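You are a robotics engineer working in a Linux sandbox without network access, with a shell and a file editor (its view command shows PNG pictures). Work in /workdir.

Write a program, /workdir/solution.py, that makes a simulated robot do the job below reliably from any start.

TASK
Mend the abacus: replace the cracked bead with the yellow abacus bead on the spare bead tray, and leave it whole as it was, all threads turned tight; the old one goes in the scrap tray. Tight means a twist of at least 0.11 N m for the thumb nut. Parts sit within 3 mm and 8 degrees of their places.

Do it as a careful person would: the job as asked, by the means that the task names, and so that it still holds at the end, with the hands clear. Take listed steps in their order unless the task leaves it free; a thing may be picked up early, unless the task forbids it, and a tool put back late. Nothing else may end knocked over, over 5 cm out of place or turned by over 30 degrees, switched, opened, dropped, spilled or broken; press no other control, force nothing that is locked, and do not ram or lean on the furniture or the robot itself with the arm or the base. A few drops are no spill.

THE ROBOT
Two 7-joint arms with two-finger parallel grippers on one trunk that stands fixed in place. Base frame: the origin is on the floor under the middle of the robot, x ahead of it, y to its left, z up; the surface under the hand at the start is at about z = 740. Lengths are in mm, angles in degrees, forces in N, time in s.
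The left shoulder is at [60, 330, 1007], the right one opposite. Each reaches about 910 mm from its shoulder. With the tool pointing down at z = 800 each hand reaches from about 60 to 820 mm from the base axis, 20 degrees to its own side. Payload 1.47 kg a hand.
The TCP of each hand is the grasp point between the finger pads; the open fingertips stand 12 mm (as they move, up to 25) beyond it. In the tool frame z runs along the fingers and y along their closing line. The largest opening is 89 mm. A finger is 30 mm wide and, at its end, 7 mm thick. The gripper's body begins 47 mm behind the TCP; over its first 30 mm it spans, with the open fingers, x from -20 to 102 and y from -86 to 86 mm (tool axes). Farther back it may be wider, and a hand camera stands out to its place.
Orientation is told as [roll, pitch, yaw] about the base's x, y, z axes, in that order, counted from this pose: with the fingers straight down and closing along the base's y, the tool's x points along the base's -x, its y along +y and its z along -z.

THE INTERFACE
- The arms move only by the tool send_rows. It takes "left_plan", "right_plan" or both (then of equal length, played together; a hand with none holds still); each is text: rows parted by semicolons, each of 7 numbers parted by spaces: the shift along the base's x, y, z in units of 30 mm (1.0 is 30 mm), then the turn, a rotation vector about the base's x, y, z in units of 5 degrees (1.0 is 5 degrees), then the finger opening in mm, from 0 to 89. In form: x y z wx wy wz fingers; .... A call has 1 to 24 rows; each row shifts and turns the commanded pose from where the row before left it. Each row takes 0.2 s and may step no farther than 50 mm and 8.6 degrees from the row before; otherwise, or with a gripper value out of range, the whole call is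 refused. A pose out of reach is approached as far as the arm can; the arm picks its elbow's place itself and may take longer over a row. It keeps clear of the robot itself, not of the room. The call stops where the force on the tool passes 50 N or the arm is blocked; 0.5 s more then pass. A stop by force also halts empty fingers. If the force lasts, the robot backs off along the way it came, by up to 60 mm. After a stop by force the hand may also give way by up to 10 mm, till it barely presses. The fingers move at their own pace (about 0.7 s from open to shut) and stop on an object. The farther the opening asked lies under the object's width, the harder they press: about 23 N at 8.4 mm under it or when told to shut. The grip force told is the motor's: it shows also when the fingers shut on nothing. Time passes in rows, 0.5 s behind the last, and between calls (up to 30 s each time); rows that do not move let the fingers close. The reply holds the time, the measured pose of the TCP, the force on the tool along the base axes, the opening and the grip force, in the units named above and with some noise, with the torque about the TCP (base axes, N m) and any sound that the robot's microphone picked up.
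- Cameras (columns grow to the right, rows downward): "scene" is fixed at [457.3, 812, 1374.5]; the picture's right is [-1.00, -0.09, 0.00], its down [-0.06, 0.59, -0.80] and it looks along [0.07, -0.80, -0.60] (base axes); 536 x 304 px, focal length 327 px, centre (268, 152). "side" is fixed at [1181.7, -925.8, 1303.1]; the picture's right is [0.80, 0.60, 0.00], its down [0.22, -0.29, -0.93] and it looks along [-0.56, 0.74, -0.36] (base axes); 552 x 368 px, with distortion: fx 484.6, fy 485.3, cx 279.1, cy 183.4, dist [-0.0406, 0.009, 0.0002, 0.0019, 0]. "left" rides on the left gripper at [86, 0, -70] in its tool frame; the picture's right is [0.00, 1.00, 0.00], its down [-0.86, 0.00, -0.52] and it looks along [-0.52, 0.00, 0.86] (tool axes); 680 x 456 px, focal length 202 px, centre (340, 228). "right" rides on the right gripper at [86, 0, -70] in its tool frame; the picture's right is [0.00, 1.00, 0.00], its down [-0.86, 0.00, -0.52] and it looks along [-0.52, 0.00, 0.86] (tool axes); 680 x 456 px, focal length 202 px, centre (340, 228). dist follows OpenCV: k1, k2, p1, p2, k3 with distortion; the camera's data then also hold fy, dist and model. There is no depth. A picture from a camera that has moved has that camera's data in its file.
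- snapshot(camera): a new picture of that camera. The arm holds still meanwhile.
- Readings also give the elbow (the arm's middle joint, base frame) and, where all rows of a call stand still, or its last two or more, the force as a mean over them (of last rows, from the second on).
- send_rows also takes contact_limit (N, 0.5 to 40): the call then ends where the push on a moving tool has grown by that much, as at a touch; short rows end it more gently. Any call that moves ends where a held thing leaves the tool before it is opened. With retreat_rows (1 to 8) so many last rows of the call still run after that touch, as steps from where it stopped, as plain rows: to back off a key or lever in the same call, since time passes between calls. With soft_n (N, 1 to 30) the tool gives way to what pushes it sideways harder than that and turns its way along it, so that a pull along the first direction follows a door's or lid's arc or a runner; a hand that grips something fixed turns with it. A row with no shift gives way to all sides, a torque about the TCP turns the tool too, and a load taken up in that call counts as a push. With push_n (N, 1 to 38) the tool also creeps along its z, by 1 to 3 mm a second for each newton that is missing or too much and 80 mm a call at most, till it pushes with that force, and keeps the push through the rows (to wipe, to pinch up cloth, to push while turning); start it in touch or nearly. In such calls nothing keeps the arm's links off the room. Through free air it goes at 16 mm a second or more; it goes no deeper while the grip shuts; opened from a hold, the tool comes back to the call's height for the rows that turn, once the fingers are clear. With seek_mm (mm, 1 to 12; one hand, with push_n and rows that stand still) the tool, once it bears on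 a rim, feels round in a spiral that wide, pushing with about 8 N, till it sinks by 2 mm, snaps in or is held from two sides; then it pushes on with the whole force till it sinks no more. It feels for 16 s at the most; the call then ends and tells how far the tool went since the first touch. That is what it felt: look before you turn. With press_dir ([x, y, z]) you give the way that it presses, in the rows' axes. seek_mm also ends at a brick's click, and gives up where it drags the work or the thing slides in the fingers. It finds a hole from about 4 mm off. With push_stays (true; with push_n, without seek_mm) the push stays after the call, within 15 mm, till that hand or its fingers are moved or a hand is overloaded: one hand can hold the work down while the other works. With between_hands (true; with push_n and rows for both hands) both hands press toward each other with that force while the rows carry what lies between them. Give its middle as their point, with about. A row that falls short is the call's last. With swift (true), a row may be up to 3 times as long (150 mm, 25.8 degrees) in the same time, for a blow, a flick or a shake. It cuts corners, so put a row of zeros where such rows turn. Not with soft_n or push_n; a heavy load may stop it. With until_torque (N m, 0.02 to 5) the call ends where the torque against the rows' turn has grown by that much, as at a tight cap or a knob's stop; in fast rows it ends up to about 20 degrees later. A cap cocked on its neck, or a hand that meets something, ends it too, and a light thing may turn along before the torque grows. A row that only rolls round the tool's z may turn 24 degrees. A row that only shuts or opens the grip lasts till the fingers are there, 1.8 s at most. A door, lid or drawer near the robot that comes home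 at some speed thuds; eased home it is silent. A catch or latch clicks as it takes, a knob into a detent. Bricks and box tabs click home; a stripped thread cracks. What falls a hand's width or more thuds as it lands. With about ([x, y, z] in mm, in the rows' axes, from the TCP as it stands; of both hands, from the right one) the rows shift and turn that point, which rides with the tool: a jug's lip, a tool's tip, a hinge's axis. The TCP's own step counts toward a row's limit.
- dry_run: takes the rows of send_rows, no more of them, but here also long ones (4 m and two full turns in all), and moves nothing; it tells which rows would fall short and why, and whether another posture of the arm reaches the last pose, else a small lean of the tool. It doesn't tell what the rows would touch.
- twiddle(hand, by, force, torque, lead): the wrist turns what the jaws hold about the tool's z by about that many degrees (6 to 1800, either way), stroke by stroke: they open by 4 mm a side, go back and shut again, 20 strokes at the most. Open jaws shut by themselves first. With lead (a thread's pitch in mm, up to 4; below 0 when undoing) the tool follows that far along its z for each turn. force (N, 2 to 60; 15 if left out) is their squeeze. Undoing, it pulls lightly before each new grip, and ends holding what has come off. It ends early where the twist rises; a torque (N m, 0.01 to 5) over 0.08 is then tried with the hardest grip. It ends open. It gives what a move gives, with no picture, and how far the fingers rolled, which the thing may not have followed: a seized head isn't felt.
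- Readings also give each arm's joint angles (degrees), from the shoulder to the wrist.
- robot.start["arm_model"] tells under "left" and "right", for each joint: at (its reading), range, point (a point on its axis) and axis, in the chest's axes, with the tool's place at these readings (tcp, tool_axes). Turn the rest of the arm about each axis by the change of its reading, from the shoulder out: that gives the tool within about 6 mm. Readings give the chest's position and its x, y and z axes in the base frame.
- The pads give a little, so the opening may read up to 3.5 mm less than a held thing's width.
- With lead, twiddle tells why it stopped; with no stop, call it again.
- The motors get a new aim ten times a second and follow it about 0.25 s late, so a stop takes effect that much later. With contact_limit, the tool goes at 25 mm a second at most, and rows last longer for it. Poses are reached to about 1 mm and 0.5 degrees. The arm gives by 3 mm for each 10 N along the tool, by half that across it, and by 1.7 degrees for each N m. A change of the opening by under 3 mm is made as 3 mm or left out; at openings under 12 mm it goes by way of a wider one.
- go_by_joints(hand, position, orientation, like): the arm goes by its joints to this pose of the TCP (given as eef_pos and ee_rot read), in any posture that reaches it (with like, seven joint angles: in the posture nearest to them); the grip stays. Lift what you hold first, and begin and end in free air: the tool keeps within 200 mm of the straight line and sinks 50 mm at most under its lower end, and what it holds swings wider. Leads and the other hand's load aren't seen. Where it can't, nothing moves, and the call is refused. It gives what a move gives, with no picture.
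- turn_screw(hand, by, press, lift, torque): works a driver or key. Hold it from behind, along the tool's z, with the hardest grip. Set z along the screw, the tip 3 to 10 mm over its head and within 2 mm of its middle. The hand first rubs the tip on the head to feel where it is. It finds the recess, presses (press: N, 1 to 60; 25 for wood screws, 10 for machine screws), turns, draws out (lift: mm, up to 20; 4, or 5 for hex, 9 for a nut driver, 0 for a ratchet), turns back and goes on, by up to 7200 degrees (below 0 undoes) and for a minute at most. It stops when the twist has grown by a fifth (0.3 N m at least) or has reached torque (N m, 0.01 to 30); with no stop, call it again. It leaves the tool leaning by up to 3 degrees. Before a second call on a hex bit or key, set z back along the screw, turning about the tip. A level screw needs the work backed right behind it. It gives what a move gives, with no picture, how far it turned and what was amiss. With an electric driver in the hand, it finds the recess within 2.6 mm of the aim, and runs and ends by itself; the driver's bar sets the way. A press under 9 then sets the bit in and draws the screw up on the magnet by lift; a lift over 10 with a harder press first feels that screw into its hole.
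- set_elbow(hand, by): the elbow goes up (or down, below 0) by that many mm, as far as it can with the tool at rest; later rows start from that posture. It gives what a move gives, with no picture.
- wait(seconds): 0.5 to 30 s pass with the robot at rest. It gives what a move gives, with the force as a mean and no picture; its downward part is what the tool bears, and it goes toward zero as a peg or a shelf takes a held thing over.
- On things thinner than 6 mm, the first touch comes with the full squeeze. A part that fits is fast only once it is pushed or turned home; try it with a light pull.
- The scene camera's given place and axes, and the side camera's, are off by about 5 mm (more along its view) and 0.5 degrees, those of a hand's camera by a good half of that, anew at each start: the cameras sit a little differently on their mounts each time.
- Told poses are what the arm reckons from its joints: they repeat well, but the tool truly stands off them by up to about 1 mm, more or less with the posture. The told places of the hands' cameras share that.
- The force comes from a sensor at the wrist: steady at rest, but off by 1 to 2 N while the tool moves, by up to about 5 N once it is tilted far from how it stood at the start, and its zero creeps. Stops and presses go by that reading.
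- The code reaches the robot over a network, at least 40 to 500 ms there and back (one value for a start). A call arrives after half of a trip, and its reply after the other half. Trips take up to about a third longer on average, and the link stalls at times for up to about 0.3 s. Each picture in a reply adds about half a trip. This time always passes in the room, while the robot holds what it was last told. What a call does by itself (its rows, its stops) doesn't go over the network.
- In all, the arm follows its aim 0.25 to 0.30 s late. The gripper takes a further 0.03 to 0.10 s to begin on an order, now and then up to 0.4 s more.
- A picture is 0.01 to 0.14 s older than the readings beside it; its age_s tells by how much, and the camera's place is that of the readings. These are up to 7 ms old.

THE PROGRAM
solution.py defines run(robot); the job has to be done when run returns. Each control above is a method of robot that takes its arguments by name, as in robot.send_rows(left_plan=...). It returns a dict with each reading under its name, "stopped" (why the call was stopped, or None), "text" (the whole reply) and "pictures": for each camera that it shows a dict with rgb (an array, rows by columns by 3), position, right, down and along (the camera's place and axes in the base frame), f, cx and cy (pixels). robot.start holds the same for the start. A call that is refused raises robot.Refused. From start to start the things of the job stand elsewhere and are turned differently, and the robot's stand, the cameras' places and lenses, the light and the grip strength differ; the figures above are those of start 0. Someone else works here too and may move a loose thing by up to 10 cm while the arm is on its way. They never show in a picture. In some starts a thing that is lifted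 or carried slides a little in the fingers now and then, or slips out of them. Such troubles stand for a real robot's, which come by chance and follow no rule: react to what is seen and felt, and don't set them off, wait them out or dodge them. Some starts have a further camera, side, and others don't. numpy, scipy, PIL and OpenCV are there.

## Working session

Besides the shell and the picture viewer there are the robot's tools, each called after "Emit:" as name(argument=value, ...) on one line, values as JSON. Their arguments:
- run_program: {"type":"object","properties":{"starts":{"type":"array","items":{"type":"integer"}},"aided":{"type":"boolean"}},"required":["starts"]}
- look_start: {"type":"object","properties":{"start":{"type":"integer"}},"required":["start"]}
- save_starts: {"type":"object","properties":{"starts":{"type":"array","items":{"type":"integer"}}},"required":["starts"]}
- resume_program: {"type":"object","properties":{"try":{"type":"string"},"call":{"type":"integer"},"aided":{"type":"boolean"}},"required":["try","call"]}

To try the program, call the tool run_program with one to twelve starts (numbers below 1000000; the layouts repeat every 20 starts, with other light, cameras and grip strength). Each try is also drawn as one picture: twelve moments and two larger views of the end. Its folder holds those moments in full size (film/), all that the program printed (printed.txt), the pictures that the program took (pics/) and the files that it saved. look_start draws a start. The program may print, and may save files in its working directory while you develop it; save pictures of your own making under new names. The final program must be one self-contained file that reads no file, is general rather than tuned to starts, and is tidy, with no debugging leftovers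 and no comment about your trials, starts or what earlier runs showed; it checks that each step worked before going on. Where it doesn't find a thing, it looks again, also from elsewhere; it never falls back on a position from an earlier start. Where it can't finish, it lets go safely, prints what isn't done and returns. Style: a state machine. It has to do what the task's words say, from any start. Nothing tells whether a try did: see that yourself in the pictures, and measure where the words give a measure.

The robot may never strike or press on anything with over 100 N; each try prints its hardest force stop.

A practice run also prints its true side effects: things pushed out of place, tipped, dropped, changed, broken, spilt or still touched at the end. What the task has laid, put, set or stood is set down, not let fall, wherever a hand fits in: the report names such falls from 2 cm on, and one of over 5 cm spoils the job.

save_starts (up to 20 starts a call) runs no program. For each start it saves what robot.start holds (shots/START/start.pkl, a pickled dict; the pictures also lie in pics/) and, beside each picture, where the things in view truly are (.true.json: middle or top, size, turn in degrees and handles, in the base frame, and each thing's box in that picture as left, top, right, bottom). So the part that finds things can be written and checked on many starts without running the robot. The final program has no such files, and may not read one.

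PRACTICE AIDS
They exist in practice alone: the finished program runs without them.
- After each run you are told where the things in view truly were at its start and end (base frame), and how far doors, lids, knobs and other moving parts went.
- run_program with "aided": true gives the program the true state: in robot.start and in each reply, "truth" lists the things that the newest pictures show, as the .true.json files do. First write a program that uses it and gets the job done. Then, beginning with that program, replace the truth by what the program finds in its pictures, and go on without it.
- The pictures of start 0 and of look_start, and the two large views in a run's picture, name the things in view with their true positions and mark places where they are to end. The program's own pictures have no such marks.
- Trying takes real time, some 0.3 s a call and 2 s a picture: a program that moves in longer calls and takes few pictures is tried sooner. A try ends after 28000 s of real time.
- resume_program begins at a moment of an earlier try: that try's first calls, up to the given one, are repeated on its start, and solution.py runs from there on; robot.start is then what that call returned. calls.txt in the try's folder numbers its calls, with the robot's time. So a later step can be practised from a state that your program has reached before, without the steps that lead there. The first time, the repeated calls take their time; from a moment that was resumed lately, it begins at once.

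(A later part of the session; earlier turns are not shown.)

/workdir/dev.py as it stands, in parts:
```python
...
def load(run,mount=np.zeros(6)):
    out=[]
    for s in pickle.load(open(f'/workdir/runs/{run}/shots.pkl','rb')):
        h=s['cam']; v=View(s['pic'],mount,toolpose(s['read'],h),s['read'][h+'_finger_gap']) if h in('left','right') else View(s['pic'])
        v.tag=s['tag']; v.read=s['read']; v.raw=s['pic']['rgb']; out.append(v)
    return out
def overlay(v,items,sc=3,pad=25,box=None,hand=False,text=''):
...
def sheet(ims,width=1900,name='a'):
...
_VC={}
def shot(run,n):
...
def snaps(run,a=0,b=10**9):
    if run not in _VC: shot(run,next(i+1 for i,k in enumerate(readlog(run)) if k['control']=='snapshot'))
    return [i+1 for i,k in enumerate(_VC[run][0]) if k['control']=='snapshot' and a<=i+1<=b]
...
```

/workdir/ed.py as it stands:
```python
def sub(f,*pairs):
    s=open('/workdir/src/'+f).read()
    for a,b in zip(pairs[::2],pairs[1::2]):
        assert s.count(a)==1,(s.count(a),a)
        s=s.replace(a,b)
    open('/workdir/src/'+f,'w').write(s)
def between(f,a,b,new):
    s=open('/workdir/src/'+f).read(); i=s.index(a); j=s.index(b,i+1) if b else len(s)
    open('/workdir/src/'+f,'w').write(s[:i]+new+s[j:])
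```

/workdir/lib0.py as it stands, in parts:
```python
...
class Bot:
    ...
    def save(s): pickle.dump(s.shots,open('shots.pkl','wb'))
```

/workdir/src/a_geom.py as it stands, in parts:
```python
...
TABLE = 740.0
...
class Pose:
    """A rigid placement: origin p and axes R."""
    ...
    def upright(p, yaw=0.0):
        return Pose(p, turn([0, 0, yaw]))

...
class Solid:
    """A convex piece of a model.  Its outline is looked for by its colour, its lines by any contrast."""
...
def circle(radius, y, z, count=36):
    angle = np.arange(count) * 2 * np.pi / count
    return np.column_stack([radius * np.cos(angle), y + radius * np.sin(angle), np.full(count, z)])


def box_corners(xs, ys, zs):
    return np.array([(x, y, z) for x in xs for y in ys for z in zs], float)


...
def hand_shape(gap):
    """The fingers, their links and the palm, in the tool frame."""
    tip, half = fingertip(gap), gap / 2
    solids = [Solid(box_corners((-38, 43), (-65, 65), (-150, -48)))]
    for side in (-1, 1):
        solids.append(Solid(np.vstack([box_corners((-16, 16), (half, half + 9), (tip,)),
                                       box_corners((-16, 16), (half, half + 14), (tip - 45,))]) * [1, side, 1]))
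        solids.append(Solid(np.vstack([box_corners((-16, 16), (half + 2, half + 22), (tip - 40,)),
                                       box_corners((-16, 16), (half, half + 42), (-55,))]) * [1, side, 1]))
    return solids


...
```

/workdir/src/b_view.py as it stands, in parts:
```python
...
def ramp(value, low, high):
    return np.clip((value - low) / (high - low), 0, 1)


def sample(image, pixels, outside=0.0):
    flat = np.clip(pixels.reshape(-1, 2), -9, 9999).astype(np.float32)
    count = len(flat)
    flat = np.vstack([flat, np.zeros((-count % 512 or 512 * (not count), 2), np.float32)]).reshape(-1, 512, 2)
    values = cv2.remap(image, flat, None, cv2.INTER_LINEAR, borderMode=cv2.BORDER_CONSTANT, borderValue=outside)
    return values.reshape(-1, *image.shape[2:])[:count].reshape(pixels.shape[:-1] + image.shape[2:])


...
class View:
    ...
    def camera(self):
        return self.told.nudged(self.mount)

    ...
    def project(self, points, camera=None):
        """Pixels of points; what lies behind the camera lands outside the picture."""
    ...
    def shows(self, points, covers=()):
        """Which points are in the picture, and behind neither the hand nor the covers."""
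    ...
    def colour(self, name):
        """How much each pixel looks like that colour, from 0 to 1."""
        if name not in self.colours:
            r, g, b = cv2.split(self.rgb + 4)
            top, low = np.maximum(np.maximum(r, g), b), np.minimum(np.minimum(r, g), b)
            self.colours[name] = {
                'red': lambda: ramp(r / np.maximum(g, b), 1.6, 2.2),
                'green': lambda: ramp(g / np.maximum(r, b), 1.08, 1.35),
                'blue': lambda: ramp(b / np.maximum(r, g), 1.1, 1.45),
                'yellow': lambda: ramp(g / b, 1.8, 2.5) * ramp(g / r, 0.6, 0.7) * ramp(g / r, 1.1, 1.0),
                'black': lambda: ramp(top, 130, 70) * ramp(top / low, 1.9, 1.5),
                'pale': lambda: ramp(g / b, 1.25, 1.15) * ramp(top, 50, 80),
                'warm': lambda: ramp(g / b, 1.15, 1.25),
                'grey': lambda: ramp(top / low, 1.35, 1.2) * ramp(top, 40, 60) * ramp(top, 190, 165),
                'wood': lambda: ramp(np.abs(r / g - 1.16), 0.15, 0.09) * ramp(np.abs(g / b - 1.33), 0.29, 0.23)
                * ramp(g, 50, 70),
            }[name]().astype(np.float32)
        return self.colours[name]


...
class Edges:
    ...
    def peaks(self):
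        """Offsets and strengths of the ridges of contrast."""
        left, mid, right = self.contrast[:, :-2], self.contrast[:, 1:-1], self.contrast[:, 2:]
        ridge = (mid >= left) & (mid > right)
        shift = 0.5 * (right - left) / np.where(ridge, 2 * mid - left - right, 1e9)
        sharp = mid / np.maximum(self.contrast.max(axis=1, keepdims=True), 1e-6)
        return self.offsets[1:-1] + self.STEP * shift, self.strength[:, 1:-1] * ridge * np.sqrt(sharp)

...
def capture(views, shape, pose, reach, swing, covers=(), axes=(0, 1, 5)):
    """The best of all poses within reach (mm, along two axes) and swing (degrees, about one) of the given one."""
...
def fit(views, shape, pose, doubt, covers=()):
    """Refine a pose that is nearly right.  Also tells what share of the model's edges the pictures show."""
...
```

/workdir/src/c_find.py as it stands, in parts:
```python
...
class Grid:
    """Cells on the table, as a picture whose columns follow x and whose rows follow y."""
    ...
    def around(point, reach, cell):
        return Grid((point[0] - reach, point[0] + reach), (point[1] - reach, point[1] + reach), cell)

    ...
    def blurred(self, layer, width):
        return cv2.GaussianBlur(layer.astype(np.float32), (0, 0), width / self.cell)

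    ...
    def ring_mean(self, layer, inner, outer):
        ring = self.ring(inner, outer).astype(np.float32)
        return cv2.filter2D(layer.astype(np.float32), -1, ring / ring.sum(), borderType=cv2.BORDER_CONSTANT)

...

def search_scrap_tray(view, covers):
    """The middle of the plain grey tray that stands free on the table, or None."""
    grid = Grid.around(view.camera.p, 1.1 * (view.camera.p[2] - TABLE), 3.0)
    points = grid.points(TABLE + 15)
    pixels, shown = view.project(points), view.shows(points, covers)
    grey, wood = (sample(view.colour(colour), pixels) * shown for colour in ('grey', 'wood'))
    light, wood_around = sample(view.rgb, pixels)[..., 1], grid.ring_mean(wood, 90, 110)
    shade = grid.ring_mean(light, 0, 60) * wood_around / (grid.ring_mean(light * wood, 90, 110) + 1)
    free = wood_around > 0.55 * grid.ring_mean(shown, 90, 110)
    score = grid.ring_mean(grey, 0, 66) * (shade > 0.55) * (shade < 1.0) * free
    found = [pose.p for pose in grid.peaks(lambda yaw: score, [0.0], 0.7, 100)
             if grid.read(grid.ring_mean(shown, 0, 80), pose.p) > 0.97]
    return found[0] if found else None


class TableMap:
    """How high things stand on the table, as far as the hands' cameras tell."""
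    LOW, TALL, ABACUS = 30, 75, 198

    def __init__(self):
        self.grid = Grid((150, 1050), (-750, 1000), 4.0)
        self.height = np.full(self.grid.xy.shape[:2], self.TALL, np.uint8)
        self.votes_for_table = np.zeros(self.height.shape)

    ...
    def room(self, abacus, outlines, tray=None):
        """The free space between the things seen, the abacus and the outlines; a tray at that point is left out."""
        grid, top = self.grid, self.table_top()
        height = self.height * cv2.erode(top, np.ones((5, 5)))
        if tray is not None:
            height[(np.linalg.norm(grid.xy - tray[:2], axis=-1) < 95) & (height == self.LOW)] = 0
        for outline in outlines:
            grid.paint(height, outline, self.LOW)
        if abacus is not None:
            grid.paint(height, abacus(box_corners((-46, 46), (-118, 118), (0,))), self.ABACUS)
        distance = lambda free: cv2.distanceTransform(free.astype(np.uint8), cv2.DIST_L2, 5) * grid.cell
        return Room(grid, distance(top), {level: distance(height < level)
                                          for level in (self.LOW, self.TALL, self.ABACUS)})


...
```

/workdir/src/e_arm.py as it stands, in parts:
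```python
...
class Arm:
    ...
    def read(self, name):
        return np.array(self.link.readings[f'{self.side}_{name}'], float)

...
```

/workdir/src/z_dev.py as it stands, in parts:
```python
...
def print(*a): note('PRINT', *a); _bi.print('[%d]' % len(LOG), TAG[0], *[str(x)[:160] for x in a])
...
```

View /workdir/v/a.png

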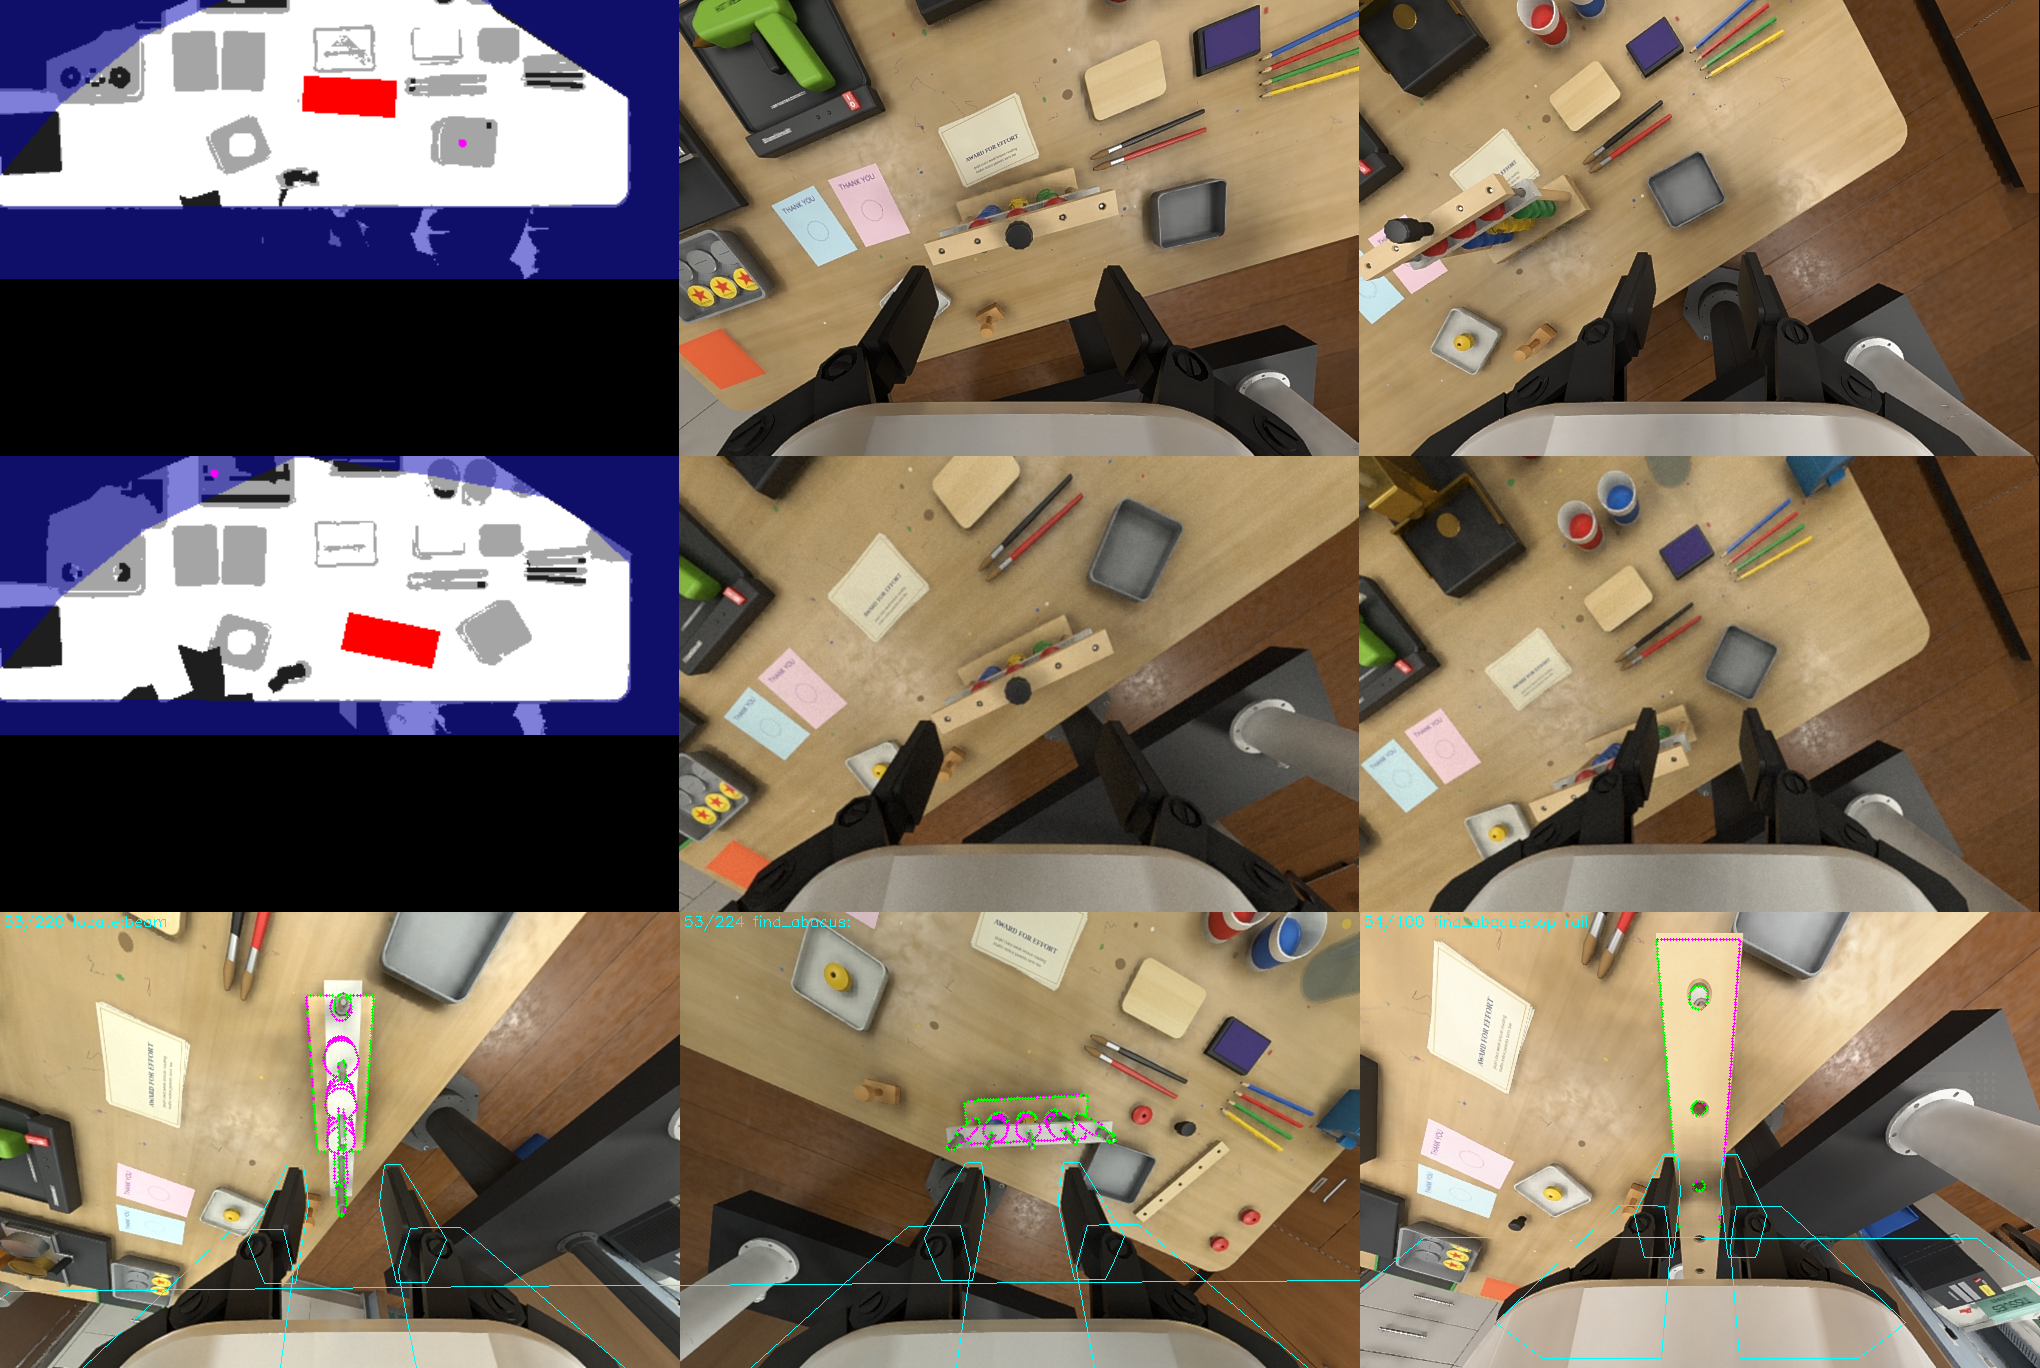

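```bash
cd /workdir && cat > t13.py <<'E'
from dev import *
def tray_shape(w,l,r,h,taper=0):
    rim=np.vstack([circle(r,0,h,16)+c for c in box_corners((r-w/2,w/2-r),(r-l/2,l/2-r),(0,))])
    return [Solid(np.vstack([rim,rim*[1-taper,1-taper,0]]),'pale')]
ims=[]
for s in (40,41,44,46,50,53,54):
    run=f'011_start{s}'; ns=snaps(run,0,26); mount=shot(run,ns[-1])[0].mount; k=0
    for n in ns[1:]:
        v,b=shot(run,n); v.mount=mount; cov=[(b.bounds,b.abacus)]
        p=search_scrap_tray(v,cov)
        if p is None: continue
        res=[]
        for dims in ((110,120,12,30),(110,120,16,30),(108,118,12,30),(112,122,12,30),(110,120,12,30,.04)):
            S=tray_shape(*dims)
            best=max((fit([v],S,capture([v],S,Pose.upright(p,y),10,20,cov),(5,5,.5,0,0,5),cov) for y in (0,36,72,108,144)),key=lambda f:f[1]); res.append(best)
        print(s,n,p,res[0][0].p,'%.0f'%res[0][0].yaw,[round(r[1],2) for r in res])
        if k<2: ims.append(overlay(v,[(tray_shape(110,120,12,30),res[0][0],cov)],3,pad=10)); k+=1
sheet(ims,2000)
E
time python3 t13.py
```

```text
40 6 [ 582.61 -261.4   740.  ] [ 587.11 -252.48  739.99] -13 [np.float64(0.46), np.float64(0.48), np.float64(0.51), np.float64(0.48), np.float64(0.52)]
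40 17 [ 589.74 -259.83  740.  ] [ 594.28 -253.52  739.99] 76 [np.float64(0.6), np.float64(0.59), np.float64(0.67), np.float64(0.48), np.float64(0.6)]
41 6 [ 620.43 -248.38  740.  ] [ 615.87 -248.61  740.  ] 124 [np.float64(0.44), np.float64(0.45), np.float64(0.64), np.float64(0.42), np.float64(0.61)]
41 8 [ 621.37 -249.96  740.  ] [ 618.48 -240.03  740.  ] 34 [np.float64(0.5), np.float64(0.5), np.float64(0.62), np.float64(0.56), np.float64(0.56)]
41 10 [ 619.16 -250.    740.  ] [ 618.33 -240.41  739.98] 34 [np.float64(0.64), np.float64(0.67), np.float64(0.68), np.float64(0.64), np.float64(0.69)]
41 17 [ 621.47 -246.67  740.  ] [ 619.26 -245.18  740.  ] 34 [np.float64(0.63), np.float64(0.56), np.float64(0.62), np.float64(0.59), np.float64(0.62)]
44 19 [ 456.66 -216.53  740.  ] [ 459.51 -206.04  739.98] 32 [np.float64(0.51), np.float64(0.52), np.float64(0.54), np.float64(0.52), np.float64(0.53)]
46 8 [ 618.74 -124.34  740.  ] [ 616.32 -120.78  739.97] 93 [np.float64(0.53), np.float64(0.46), np.float64(0.39), np.float64(0.48), np.float64(0.4)]
46 12 [ 618.2  -124.49  740.  ] [ 615.09 -121.18  739.98] 93 [np.float64(0.59), np.float64(0.59), np.float64(0.5), np.float64(0.51), np.float64(0.48)]
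46 21 [ 621.27 -123.17  740.  ] [ 624.08 -120.75  739.99] 93 [np.float64(0.48), np.float64(0.46), np.float64(0.48), np.float64(0.6), np.float64(0.47)]
50 7 [ 516.55 -267.05  740.  ] [ 508.78 -263.82  740.  ] 122 [np.float64(0.43), np.float64(0.42), np.float64(0.48), np.float64(0.41), np.float64(0.48)]
50 11 [ 515.68 -267.99  740.  ] [ 512.36 -267.1   739.99] 122 [np.float64(0.52), np.float64(0.58), np.float64(0.65), np.float64(0.52), np.float64(0.73)]
50 13 [ 515.35 -270.56  740.  ] [ 509.62 -268.12  740.01] 121 [np.float64(0.56), np.float64(0.5), np.float64(0.55), np.float64(0.55), np.float64(0.51)]
50 20 [922.91 447.02 740.  ] [923.8  452.3  740.01] -0 [np.float64(0.22), np.float64(0.23), np.float64(0.22), np.float64(0.21), np.float64(0.24)]
53 9 [ 612.13 -280.79  740.  ] [ 616.33 -280.98  740.01] 98 [np.float64(0.47), np.float64(0.46), np.float64(0.5), np.float64(0.46), np.float64(0.44)]
53 11 [ 607.74 -279.44  740.  ] [ 606.24 -279.01  740.  ] 98 [np.float64(0.45), np.float64(0.43), np.float64(0.46), np.float64(0.42), np.float64(0.43)]
53 18 [ 609.85 -274.62  740.  ] [ 609.65 -275.41  740.  ] 7 [np.float64(0.46), np.float64(0.44), np.float64(0.51), np.float64(0.45), np.float64(0.49)]
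54 7 [ 456.64 -354.94  740.  ] [ 452.42 -354.2   740.  ] 110 [np.float64(0.47), np.float64(0.45), np.float64(0.57), np.float64(0.44), np.float64(0.48)]
54 9 [ 460.33 -356.15  740.  ] [ 453.9  -345.16  739.96] 20 [np.float64(0.49), np.float64(0.49), np.float64(0.55), np.float64(0.48), np.float64(0.51)]
54 11 [ 458.46 -356.17  740.  ] [ 454.58 -345.96  739.98] 20 [np.float64(0.38), np.float64(0.34), np.float64(0.34), np.float64(0.37), np.float64(0.38)]
54 18 [ 454.32 -352.32  740.  ] [ 456.22 -354.18  740.  ] 20 [np.float64(0.48), np.float64(0.46), np.float64(0.49), np.float64(0.5), np.float64(0.49)]
54 20 [866.45 355.12 740.  ] [870.05 344.81 739.99] -0 [np.float64(0.23), np.float64(0.21), np.float64(0.26), np.float64(0.24), np.float64(0.25)]
54 22 [805.09 529.14 740.  ] [806.92 543.14 740.01] 0 [np.float64(0.44), np.float64(0.41), np.float64(0.43), np.float64(0.44), np.float64(0.44)]
54 24 [872.55 358.78 740.  ] [869.17 367.69 740.  ] 0 [np.float64(0.18), np.float64(0.21), np.float64(0.24), np.float64(0.17), np.float64(0.22)]
real	0m15.365s
user	0m29.475s
sys	0m0.128s
```

View /workdir/v/a.png

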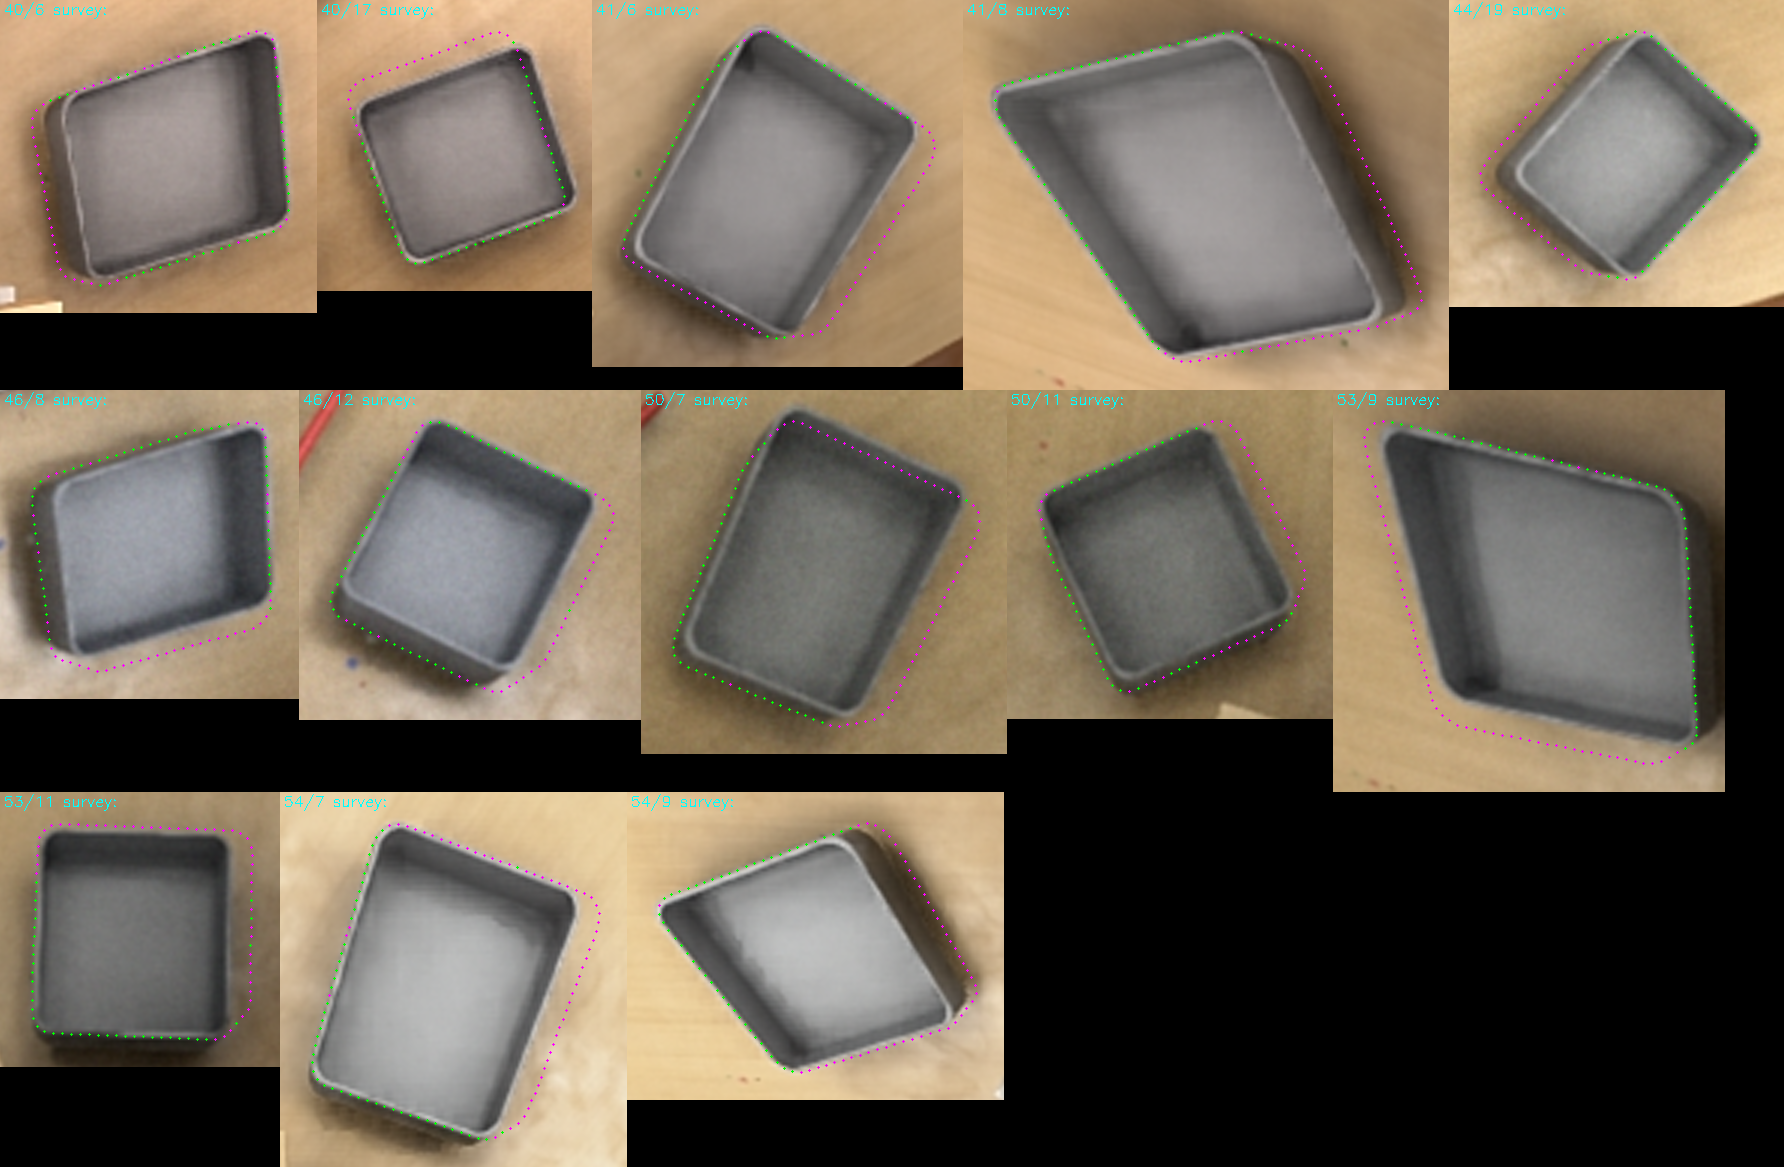

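```bash
cd /workdir && sed -i 's/for dims in .*/for dims in ((104,104,10,30),(102,102,10,30),(106,106,10,30),(104,104,10,34),(104,104,10,26),(104,104,10,30,.04),(104,104,7,30)):/; s/for y in (0,36,72,108,144)/for y in (0,30,60)/; s/tray_shape(110,120,12,30)/tray_shape(104,104,10,30)/; s/round(r\[1\],2)/float(round(r[1],2))/' t13.py && time python3 t13.py
```

```text
40 6 [ 582.61 -261.4   740.  ] [ 586.39 -260.47  739.99] -14 [0.49, 0.55, 0.51, 0.51, 0.37, 0.51, 0.48]
40 17 [ 589.74 -259.83  740.  ] [ 586.24 -251.67  740.  ] -14 [0.59, 0.51, 0.68, 0.73, 0.57, 0.63, 0.61]
41 6 [ 620.43 -248.38  740.  ] [ 622.53 -244.71  740.  ] 33 [0.5, 0.47, 0.7, 0.74, 0.49, 0.4, 0.55]
41 8 [ 621.37 -249.96  740.  ] [ 620.43 -248.3   740.01] 34 [0.66, 0.52, 0.64, 0.6, 0.5, 0.51, 0.71]
41 10 [ 619.16 -250.    740.  ] [ 621.47 -248.24  739.99] 34 [0.77, 0.7, 0.67, 0.61, 0.56, 0.68, 0.76]
41 17 [ 621.47 -246.67  740.  ] [ 612.5  -240.22  740.  ] 34 [0.52, 0.55, 0.67, 0.62, 0.51, 0.51, 0.54]
44 19 [ 456.66 -216.53  740.  ] [ 461.   -214.48  739.99] 32 [0.72, 0.68, 0.56, 0.49, 0.63, 0.69, 0.76]
46 8 [ 618.74 -124.34  740.  ] [ 619.78 -123.12  740.  ] 3 [0.4, 0.39, 0.44, 0.41, 0.41, 0.39, 0.39]
46 12 [ 618.2  -124.49  740.  ] [ 623.28 -123.66  740.  ] 3 [0.43, 0.41, 0.48, 0.53, 0.41, 0.39, 0.44]
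46 21 [ 621.27 -123.17  740.  ] [ 616.72 -124.06  740.  ] 3 [0.42, 0.43, 0.47, 0.49, 0.41, 0.43, 0.41]
50 7 [ 516.55 -267.05  740.  ] [ 519.49 -266.1   740.  ] 32 [0.51, 0.53, 0.53, 0.48, 0.54, 0.38, 0.57]
50 11 [ 515.68 -267.99  740.  ] [ 519.9  -265.9   740.01] 32 [0.55, 0.53, 0.63, 0.64, 0.48, 0.52, 0.58]
50 13 [ 515.35 -270.56  740.  ] [ 518.29 -266.36  739.96] 31 [0.7, 0.72, 0.54, 0.5, 0.68, 0.75, 0.72]
50 20 [922.91 447.02 740.  ] [920.78 447.68 740.  ] -0 [0.25, 0.23, 0.27, 0.24, 0.24, 0.2, 0.26]
53 9 [ 612.13 -280.79  740.  ] [ 608.09 -279.17  740.  ] 8 [0.53, 0.63, 0.53, 0.5, 0.5, 0.62, 0.5]
53 11 [ 607.74 -279.44  740.  ] [ 613.68 -275.75  740.01] 7 [0.53, 0.47, 0.55, 0.51, 0.42, 0.44, 0.55]
53 18 [ 609.85 -274.62  740.  ] [ 605.78 -267.96  740.01] 7 [0.63, 0.49, 0.74, 0.72, 0.51, 0.5, 0.62]
54 7 [ 456.64 -354.94  740.  ] [ 459.16 -348.69  740.  ] 20 [0.45, 0.41, 0.5, 0.46, 0.4, 0.43, 0.44]
54 9 [ 460.33 -356.15  740.  ] [ 453.62 -353.56  740.01] 20 [0.56, 0.49, 0.73, 0.67, 0.7, 0.51, 0.6]
54 11 [ 458.46 -356.17  740.  ] [ 449.65 -356.19  740.  ] 19 [0.44, 0.42, 0.39, 0.33, 0.3, 0.42, 0.45]
54 18 [ 454.32 -352.32  740.  ] [ 456.16 -345.63  740.01] 20 [0.73, 0.8, 0.61, 0.59, 0.78, 0.78, 0.73]
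54 20 [866.45 355.12 740.  ] [867.04 345.22 740.  ] -0 [0.2, 0.21, 0.26, 0.22, 0.21, 0.2, 0.2]
54 22 [805.09 529.14 740.  ] [803.92 535.38 740.  ] 0 [0.42, 0.42, 0.46, 0.45, 0.45, 0.42, 0.44]
54 24 [872.55 358.78 740.  ] [866.24 359.09 740.  ] 0 [0.25, 0.32, 0.27, 0.22, 0.28, 0.25, 0.3]
real	0m14.455s
user	0m27.982s
sys	0m0.172s
```

```bash
cd /workdir && cat > t13.py <<'E'
from dev import *
rows=[]
for s in (40,41,42,43,44,46,47,50,53,54):
    run=f'011_start{s}'; ns=snaps(run,0,26); mount=shot(run,ns[-1])[0].mount
    for n in ns[1:]+[n for n in snaps(run,26,330) if any(k in _VC[run][0][n-1]['tag'] for k in('scrap','locate'))][:14] if 0 else snaps(run,5,330):
        import dev
        tag=dev._VC[run][0][n-1]['tag']
        if not any(k in tag for k in('survey','scrap','locate')) or 'scene' in dev._VC[run][0][n-1]['pics']: continue
        view,b=shot(run,n)
        if n<26: view.mount=mount
        covers=[(b.bounds,b.abacus)]+b.load(view)
        grid = Grid.around(view.camera.p, 1.1 * (view.camera.p[2] - TABLE), 3.0)
        points = grid.points(TABLE + 15)
        pixels, shown = view.project(points), view.shows(points, covers)
        grey, wood = (sample(view.colour(colour), pixels) * shown for colour in ('grey', 'wood'))
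        light, wood_around = sample(view.rgb, pixels)[..., 1], grid.ring_mean(wood, 80, 100)
        shade = grid.ring_mean(light, 0, 35) * wood_around / (grid.ring_mean(light * wood, 80, 100) + 1)
        free = wood_around /(grid.ring_mean(shown, 80, 100)+1e-3)
        m=grid.ring_mean(light,0,35); sd=np.sqrt(np.maximum(grid.ring_mean(light**2,0,35)-m*m,0))/(m+1)
        score = grid.ring_mean(1-wood, 0, 58)*grid.ring_mean(grey,0,45)*(free>.4)*(grid.ring_mean(shown, 0, 70)>.97)
        for p in grid.peaks(lambda y: score*(.5+.5*free),[0.],.4,100):
            R=lambda a: float(grid.read(a.astype('f4'),p.p))
            rows.append((s,n,p.p[0],p.p[1],R(score),R(free),R(shade),R(sd),R(grid.ring_mean(shown,80,100))))
r=np.array(rows); np.save('/tmp/r.npy',r)
true=(r[:,3]<-100)&(r[:,2]<700)
np.set_printoptions(precision=2,suppress=True)
print('true',true.sum(),np.percentile(r[true][:,4:],[0,5,50,95,100],axis=0)); print(r[~true][np.argsort(-r[~true][:,5])][:22])
E
time python3 t13.py
```

```text
true 80 [[0.44 0.87 0.71 0.03 0.57]
 [0.47 0.94 0.86 0.04 0.74]
 [0.96 0.99 0.94 0.06 0.99]
 [1.   1.   1.   0.21 1.  ]
 [1.   1.   1.04 0.29 1.  ]]
[[  53.      7.   1035.37  250.07    0.47    0.92    0.45    0.5     0.59]
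 [  42.    240.    940.93  505.19    0.69    0.92    0.38    0.09    0.52]
 [  50.      7.    894.55  302.95    0.47    0.92    0.47    0.54    0.58]
 [  42.    184.    940.39  507.26    0.7     0.91    0.38    0.09    0.52]
 [  42.    283.    940.09  506.05    0.7     0.91    0.38    0.09    0.52]
 [  42.    297.    939.9   506.98    0.71    0.91    0.38    0.09    0.52]
 [  42.    254.    940.69  507.07    0.7     0.91    0.38    0.09    0.52]
 [  42.     19.    937.55  507.31    0.7     0.9     0.38    0.09    0.53]
 [  42.    308.    396.68  -89.16    0.53    0.88    0.38    0.3     0.5 ]
 [  42.    272.    393.55  -90.28    0.53    0.87    0.39    0.3     0.51]
 [  42.    229.    395.8   -87.35    0.53    0.86    0.38    0.31    0.51]
 [  47.     18.    944.89  202.64    0.47    0.84    0.45    0.51    0.62]
 [  42.      6.    986.44  204.49    0.47    0.84    0.45    0.46    0.62]
 [  54.     20.    794.45  511.12    0.74    0.83    0.45    0.11    0.74]
 [  44.      6.    875.1   436.14    0.61    0.8     0.51    0.39    0.73]
 [  46.      8.    975.74  487.66    0.64    0.79    0.5     0.4     0.74]
 [  47.     20.    892.53  510.66    0.72    0.77    0.41    0.11    0.74]
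 [  44.     17.    952.09   27.64    0.57    0.75    0.37    0.17    0.74]
 [  47.     20.    940.53  330.66    0.91    0.74    0.47    0.44    0.71]
 [  42.    254.    397.69   84.07    0.57    0.73    0.34    0.27    0.54]
 [  42.    297.    399.9    77.98    0.56    0.73    0.35    0.29    0.53]
 [  42.    240.    394.93   85.19    0.6     0.73    0.34    0.27    0.54]]
real	0m21.689s
user	0m41.701s
sys	0m0.212s
```

```bash
cd /workdir && python3 - <<'E'
from ed import *
sub('b_view.py',"'grey': lambda: ramp(top / low, 1.35, 1.2) * ramp(top, 40, 60) * ramp(top, 190, 165),","'grey': lambda: ramp(top / low, 1.4, 1.25),")
E
sed -i 's/^print(.true.*/print("true",true.sum(),np.percentile(r[true][:,4:],[0,5,50,95,100],axis=0)); f=r[~true]; f=f[(f[:,6]>.55)\&(f[:,5]>.7)]; print(len(f)); print(f[np.argsort(f[:,6])][:14])/' t13.py && python3 t13.py
```

```text
true 83 [[0.46 0.4  0.26 0.01 0.57]
 [0.7  0.94 0.84 0.03 0.74]
 [0.99 1.   0.95 0.05 0.99]
 [1.   1.   1.   0.2  1.  ]
 [1.   1.   1.09 0.43 1.  ]]
243
[[ 42.   212.   834.92  14.12   0.91   0.97   1.11   0.03   1.  ]
 [ 44.     6.   710.1  361.14   0.95   0.78   1.11   0.     1.  ]
 [ 44.    21.   706.25 496.17   0.92   0.73   1.13   0.     1.  ]
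 [ 44.    19.   708.66 353.47   0.91   0.81   1.13   0.     0.86]
 [ 44.    21.   733.25 118.17   0.95   0.96   1.13   0.02   1.  ]
 [ 42.   201.   618.7  203.8    0.64   0.99   1.14   0.14   0.8 ]
 [ 40.    19.   628.42 398.44   0.64   1.     1.14   0.11   1.  ]
 [ 41.    23.   825.89 688.48   0.51   0.79   1.15   0.23   0.74]
 [ 42.   212.   792.92 392.12   0.91   0.73   1.15   0.     0.74]
 [ 42.   180.   616.64 201.45   0.71   1.     1.15   0.11   0.9 ]
 [ 42.   293.   616.08 201.9    0.71   1.     1.15   0.12   0.89]
 [ 44.    12.   716.8   93.49   0.74   0.88   1.15   0.04   0.73]
 [ 42.   225.   617.18 204.48   0.66   1.     1.15   0.12   1.  ]
 [ 44.    17.   736.09  99.64   0.88   0.97   1.15   0.04   1.  ]]
```

```bash
cd /workdir && sed -i 's/R(sd),R(grid.ring_mean(shown,80,100))/R(shade*grid.ring_mean(light,45,57)\/(m+1)),R(grid.ring_mean(shown,80,100))/; s/f\[np.argsort(f\[:,6\])\]\[:14\]/f[np.argsort(f[:,7])][:8]/' t13.py && python3 t13.py
```

```text
true 83 [[0.46 0.4  0.26 0.48 0.57]
 [0.7  0.94 0.84 0.66 0.74]
 [0.99 1.   0.95 0.7  0.99]
 [1.   1.   1.   0.79 1.  ]
 [1.   1.   1.09 1.07 1.  ]]
243
[[ 41.    23.   825.89 688.48   0.51   0.79   1.15   0.96   0.74]
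 [ 44.     6.   710.1  361.14   0.95   0.78   1.11   1.08   1.  ]
 [ 42.   212.   834.92  14.12   0.91   0.97   1.11   1.09   1.  ]
 [ 44.    21.   706.25 496.17   0.92   0.73   1.13   1.1    1.  ]
 [ 44.    19.   708.66 353.47   0.91   0.81   1.13   1.1    0.86]
 [ 44.    12.   716.8   93.49   0.74   0.88   1.15   1.1    0.73]
 [ 42.   212.   792.92 392.12   0.91   0.73   1.15   1.11   0.74]
 [ 42.   201.   618.7  203.8    0.64   0.99   1.14   1.12   0.8 ]]
```

```bash
cd /workdir && grep -A14 -m1 '== pick_up:beam' runs/011_start44/notes.txt | cut -c1-150; grep -A32 '== pick_up:spare' runs/011_start41/notes.txt | grep -v sight_scrap | cut -c1-150; python3 - <<'E'
from dev import *
ims=[]
for n in snaps('011_start44',266,278):
    v,b=shot('011_start44',n); ims.append(overlay(v,[(b.beam.shape,b.beam.pose)],1,box=(0,0,680,456)))
sheet(ims[:3],2100)
E
```

```text
[263 426s] == pick_up:beam left wall 1027
[266 429s]    refine beam [502.7 -66.9 740. ] 30.0 s0.90
[266 429s]    refine beam [ 527.1 -109.2  740. ] 30.0 s0.61
[266 429s]    refine beam [475.9 -20.5 740. ] 30.0 s0.60
[266 429s]    refine beam [ 549. -147.  740.] 30.0 s0.57
[266 429s]    refine beam [453.3  18.3 740. ] 30.1 s0.48
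[269 433s]    refine beam [502.3 -66.2 740. ] -150.0 s0.81
[271 437s]    feel False to [502.3 -66.2 767. ] at [502.7 -66.3 767.4] F[0.  0.8 2.3]
[272 437s]    refine beam [506.8 -66.6 740.1] -153.7 s0.12
[272 437s] PRINT pick_up: the beam has moved
[272 437s] == recover:beam left wall 1039
[274 447s]    feel False to [502.7 -66.3 962. ] at [502.3 -66.3 960.3] F[ 0.8  0.4 -0.4]
[275 448s] == pick_up:beam left wall 1048
[277 449s]    refine beam [541.1 -39.3 740. ] 33.3 s0.90
[277 449s]    refine beam [564.5 -74.8 740. ] 33.4 s0.67
[259 402s] == pick_up:spare bead right wall 932
[265 412s]    refine spare bead [644.2 394.1 744. ] 0.0 s1.00
[268 416s]    refine spare bead [643.9 393.8 744. ] 0.0 s1.00
[270 420s]    feel False to [639.3 393.8 775.1] at [638.8 394.2 775.9] F[-2.2  1.   2.2]
[271 420s]    refine spare bead [643.9 393.9 743.9] 0.0 s1.00
[274 424s]    measure_held True [-13.8  -0.2  29.7] [-0.1  0.   0. ] s1.00
[274 424s] == put_on:spare bead left wall 951
[278 430s]    measure_held True [-13.6  -0.3  29.6] [-0.1  0.   0. ] s0.95
[278 430s]    measure_abacus True [584.8  16.4 739.7] 28.2 s0.89
[280 431s]    measure_held True [-13.7  -0.6  29.3] [-0.1  0.   0. ] s0.81
[280 431s]    measure_abacus True [585.1  16.1 739.8] 28.2 s0.89
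[282 436s]    feel False to [580.5  12.9 929.6] at [580.4  13.1 929.8] F[-2.3  0.6  1.7]
[283 441s]    feel False to [580.5  12.9 853.6] at [580.5  12.4 854.3] F[-2.7  1.3  2.1]
[284 443s]    feel True to [580.5  12.9 843.6] at [580.6  12.6 849.5] F[-2.4  0.6  2.3]
[284 443s]    lower_onto True off [ 0.1 -0.3 -0.1] F[-2.4  0.6  2.3]
[286 446s]    feel False to [580.5  12.9 871.5] at [580.5  12.5 871.6] F[-2.4  0.7  1.8]
[290 449s]    measure_abacus True [584.9  16.  739.7] 28.2 s0.89
[290 449s]    height_over_seat ('spare bead', 2.0)
[290 449s] == pick_up:beam left wall 1000
[293 453s]    refine beam [730.9 270.  739.7] -90.0 s0.88
[293 453s]    refine beam [678.5 270.  740. ] -90.0 s0.65
[293 453s]    refine beam [773.2 270.  740. ] -90.0 s0.56
[293 453s]    refine beam [632.4 270.1 740. ] -90.1 s0.51
[293 453s]    refine beam [822.2 269.9 740. ] -90.0 s0.54
[296 456s]    refine beam [730.4 269.6 739.7] -90.1 s0.81
[298 460s]    feel False to [730.4 269.6 766.7] at [730.5 269.5 767.4] F[-0.4 -0.3  1. ]
[299 460s]    refine beam [730.1 269.8 739.5] -90.0 s0.95
[302 463s]    measure_held True [ 0.7 -0.5 27.4] [-0.   0.2 -0.1] s0.97
[302 463s] == put_on:beam left wall 1015
[306 468s]    measure_held True [-0.3 -0.1 27.9] [ 0.2  0.2 -0.1] s0.97
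[306 468s]    measure_abacus True [585.6  16.  739.7] 28.1 s0.94
[308 470s]    measure_held True [-0.2 -0.2 27.2] [-0.1  0.2 -0.1] s0.95
[308 470s]    measure_abacus False [585.6  16.  739.7] 28.1 s0.00
```

View /workdir/v/a.png

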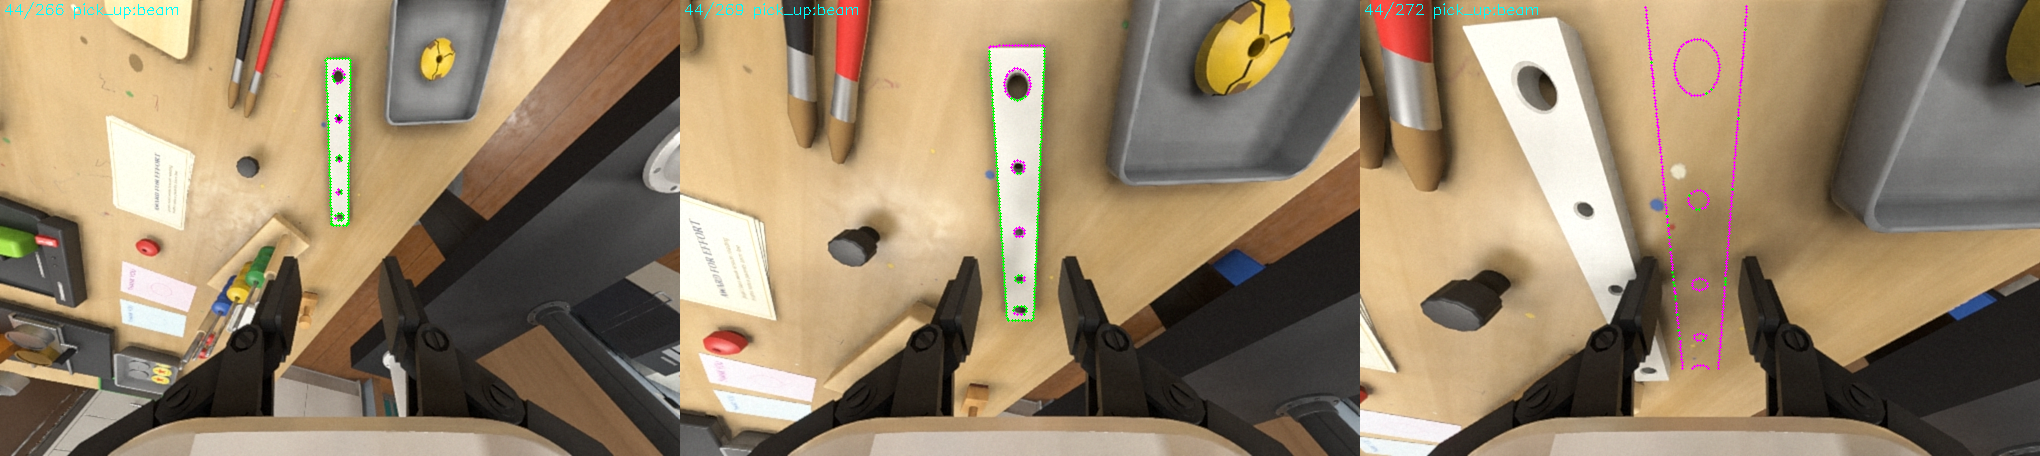

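```bash
cd /workdir && cp -r src /tmp/src_v1 && python3 - <<'E'
from ed import *
sub('a_geom.py',"box_corners((-38, 43), (-65, 65), (-150, -48))","box_corners((-38, 40), (-65, 65), (-150, -50))")
between('c_find.py',"def search_scrap_tray","class TableMap",'''def search_scrap_tray(view, covers):
    """The middle of the grey tray that stands free on the table, or None.  Its walls are darker than its floor."""
    grid = Grid.around(view.camera.p, 1.1 * (view.camera.p[2] - TABLE), 3.0)
    points = grid.points(TABLE + 15)
    pixels, shown = view.project(points), view.shows(points, covers)
    grey, wood = (sample(view.colour(colour), pixels) * shown for colour in ('grey', 'wood'))
    light, wood_around = sample(view.rgb, pixels)[..., 1], grid.ring_mean(wood, 80, 100)
    floor, walls = (grid.ring_mean(light, *radii) * wood_around / (grid.ring_mean(light * wood, 80, 100) + 1)
                    for radii in ((0, 35), (45, 57)))
    free = (wood_around > 0.8 * grid.ring_mean(shown, 80, 100)) & (grid.ring_mean(shown, 0, 75) > 0.97)
    score = grid.ring_mean(1 - wood, 0, 62) * (grid.ring_mean(grey, 0, 45) > 0.55) * free
    for pose in grid.peaks(lambda yaw: score, [0.0], 0.75, 100):
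        if 0.68 < grid.read(floor, pose.p) < 1.15 and grid.read(walls, pose.p) < 0.88:
            return pose.p
    return None


''')
sub('c_find.py',"distance = lambda free: cv2.distanceTransform(free.astype(np.uint8), cv2.DIST_L2, 5) * grid.cell",
 "distance = lambda free: cv2.distanceTransform(free.astype(np.uint8), cv2.DIST_L2, 5).clip(0, 99) * grid.cell")
E
cat > t14.py <<'E'
from dev import *
import dev
for s in (40,41,42,43,44,46,47,50,53,54):
    run=f'011_start{s}'; ns=snaps(run,0,26); mount=shot(run,ns[-1])[0].mount; P=[]
    for n in snaps(run,5,330):
        tag=dev._VC[run][0][n-1]['tag']
        if not any(k in tag for k in('survey','scrap','locate')) or 'scene' in dev._VC[run][0][n-1]['pics']: continue
        view,b=shot(run,n)
        if n<26: view.mount=mount
        p=search_scrap_tray(view,[(b.bounds,b.abacus)]+b.load(view))
        if p is not None: P.append(p[:2])
        elif 'scrap' in tag: print('  miss',n,view.camera.p[2])
    P=np.array(P); print(s,len(P),np.median(P,axis=0),np.abs(P-np.median(P,axis=0)).max(axis=0))
E
python3 t14.py
```

```text
  miss 245 924.2167943895175
40 6 [ 588.82 -260.62] [25.63  8.63]
  miss 251 921.3248022890864
41 7 [ 620.43 -250.  ] [ 9.53 10.82]
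42 26 [ 611.76 -355.42] [ 4.13 11.87]
43 4 [ 595.1  -200.13] [4.11 8.28]
  miss 228 919.8158984241442
44 4 [ 457.56 -213.83] [ 8.46 13.97]
  miss 231 929.5443647965534
46 6 [ 621.88 -124.34] [7.76 3.16]
  miss 231 929.8125948778312
47 8 [ 571.38 -309.56] [ 3.15 10.22]
50 6 [ 515.52 -273.49] [10.58  4.55]
53 5 [ 609.85 -279.44] [3.47 4.82]
54 5 [ 458.46 -356.15] [10.66 27.79]
```

```bash
cd /workdir && python3 - <<'E'
from ed import *
sub('c_find.py',"score = grid.ring_mean(1 - wood, 0, 62) * (grid.ring_mean(grey, 0, 45) > 0.55) * free","score = grid.blurred(shown - wood, 32) * (grid.ring_mean(grey, 0, 45) > 0.55) * free",
"[0.0], 0.75, 100):","[0.0], 0.65, 100):")
E
python3 t14.py | grep -v miss
```

```text
40 8 [ 588.82 -262.37] [27.11 39.52]
41 7 [ 619.76 -248.38] [ 8.86 12.45]
42 26 [ 611.63 -355.42] [ 3.19 11.87]
43 4 [ 596.27 -195.63] [3.62 3.78]
44 4 [ 457.56 -213.83] [ 2.46 13.97]
46 6 [ 621.88 -124.34] [7.76 3.16]
47 8 [ 572.23 -308.12] [2.3  8.78]
50 6 [ 516.12 -272.8 ] [12.98  4.81]
53 5 [ 609.85 -274.79] [3.47 3.14]
54 5 [ 456.64 -355.32] [ 3.69 31.63]
```

```bash
cd /workdir && python3 - <<'E'
from ed import *
between('c_find.py',"    free = (wood_around > 0.8","class TableMap",'''    free = wood_around > 0.8 * grid.ring_mean(shown, 80, 100)
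    likely = (grid.ring_mean(shown, 0, 80) > 0.97) & (grid.ring_mean(grey, 0, 45) > 0.55) \\
        & (floor > 0.68) & (floor < 1.15) & (walls < 0.88)
    peaks = grid.peaks(lambda yaw: grid.blurred(1 - wood, 32) * free * (walls > 0.5), [0.0], 0.65, 100)
    return next((pose.p for pose in peaks if grid.read(likely.astype(np.float32), pose.p) > 0.5), None)


''')
E
python3 t14.py | grep -v miss
```

```text
numpy/_core/fromnumeric.py:3860: RuntimeWarning: Mean of empty slice.
  return _methods._mean(a, axis=axis, dtype=dtype,
numpy/_core/_methods.py:144: RuntimeWarning: invalid value encountered in scalar divide
  ret = ret.dtype.type(ret / rcount)
Traceback (most recent call last):
  File "/workdir/t14.py", line 13, in <module>
    P=np.array(P); print(s,len(P),np.median(P,axis=0),np.abs(P-np.median(P,axis=0)).max(axis=0))
                                                      ~~~~~~~~~~~~~~~~~~~~~~~~~~~~~~~~~^^^^^^^^
ValueError: zero-size array to reduction operation maximum which has no identity
```

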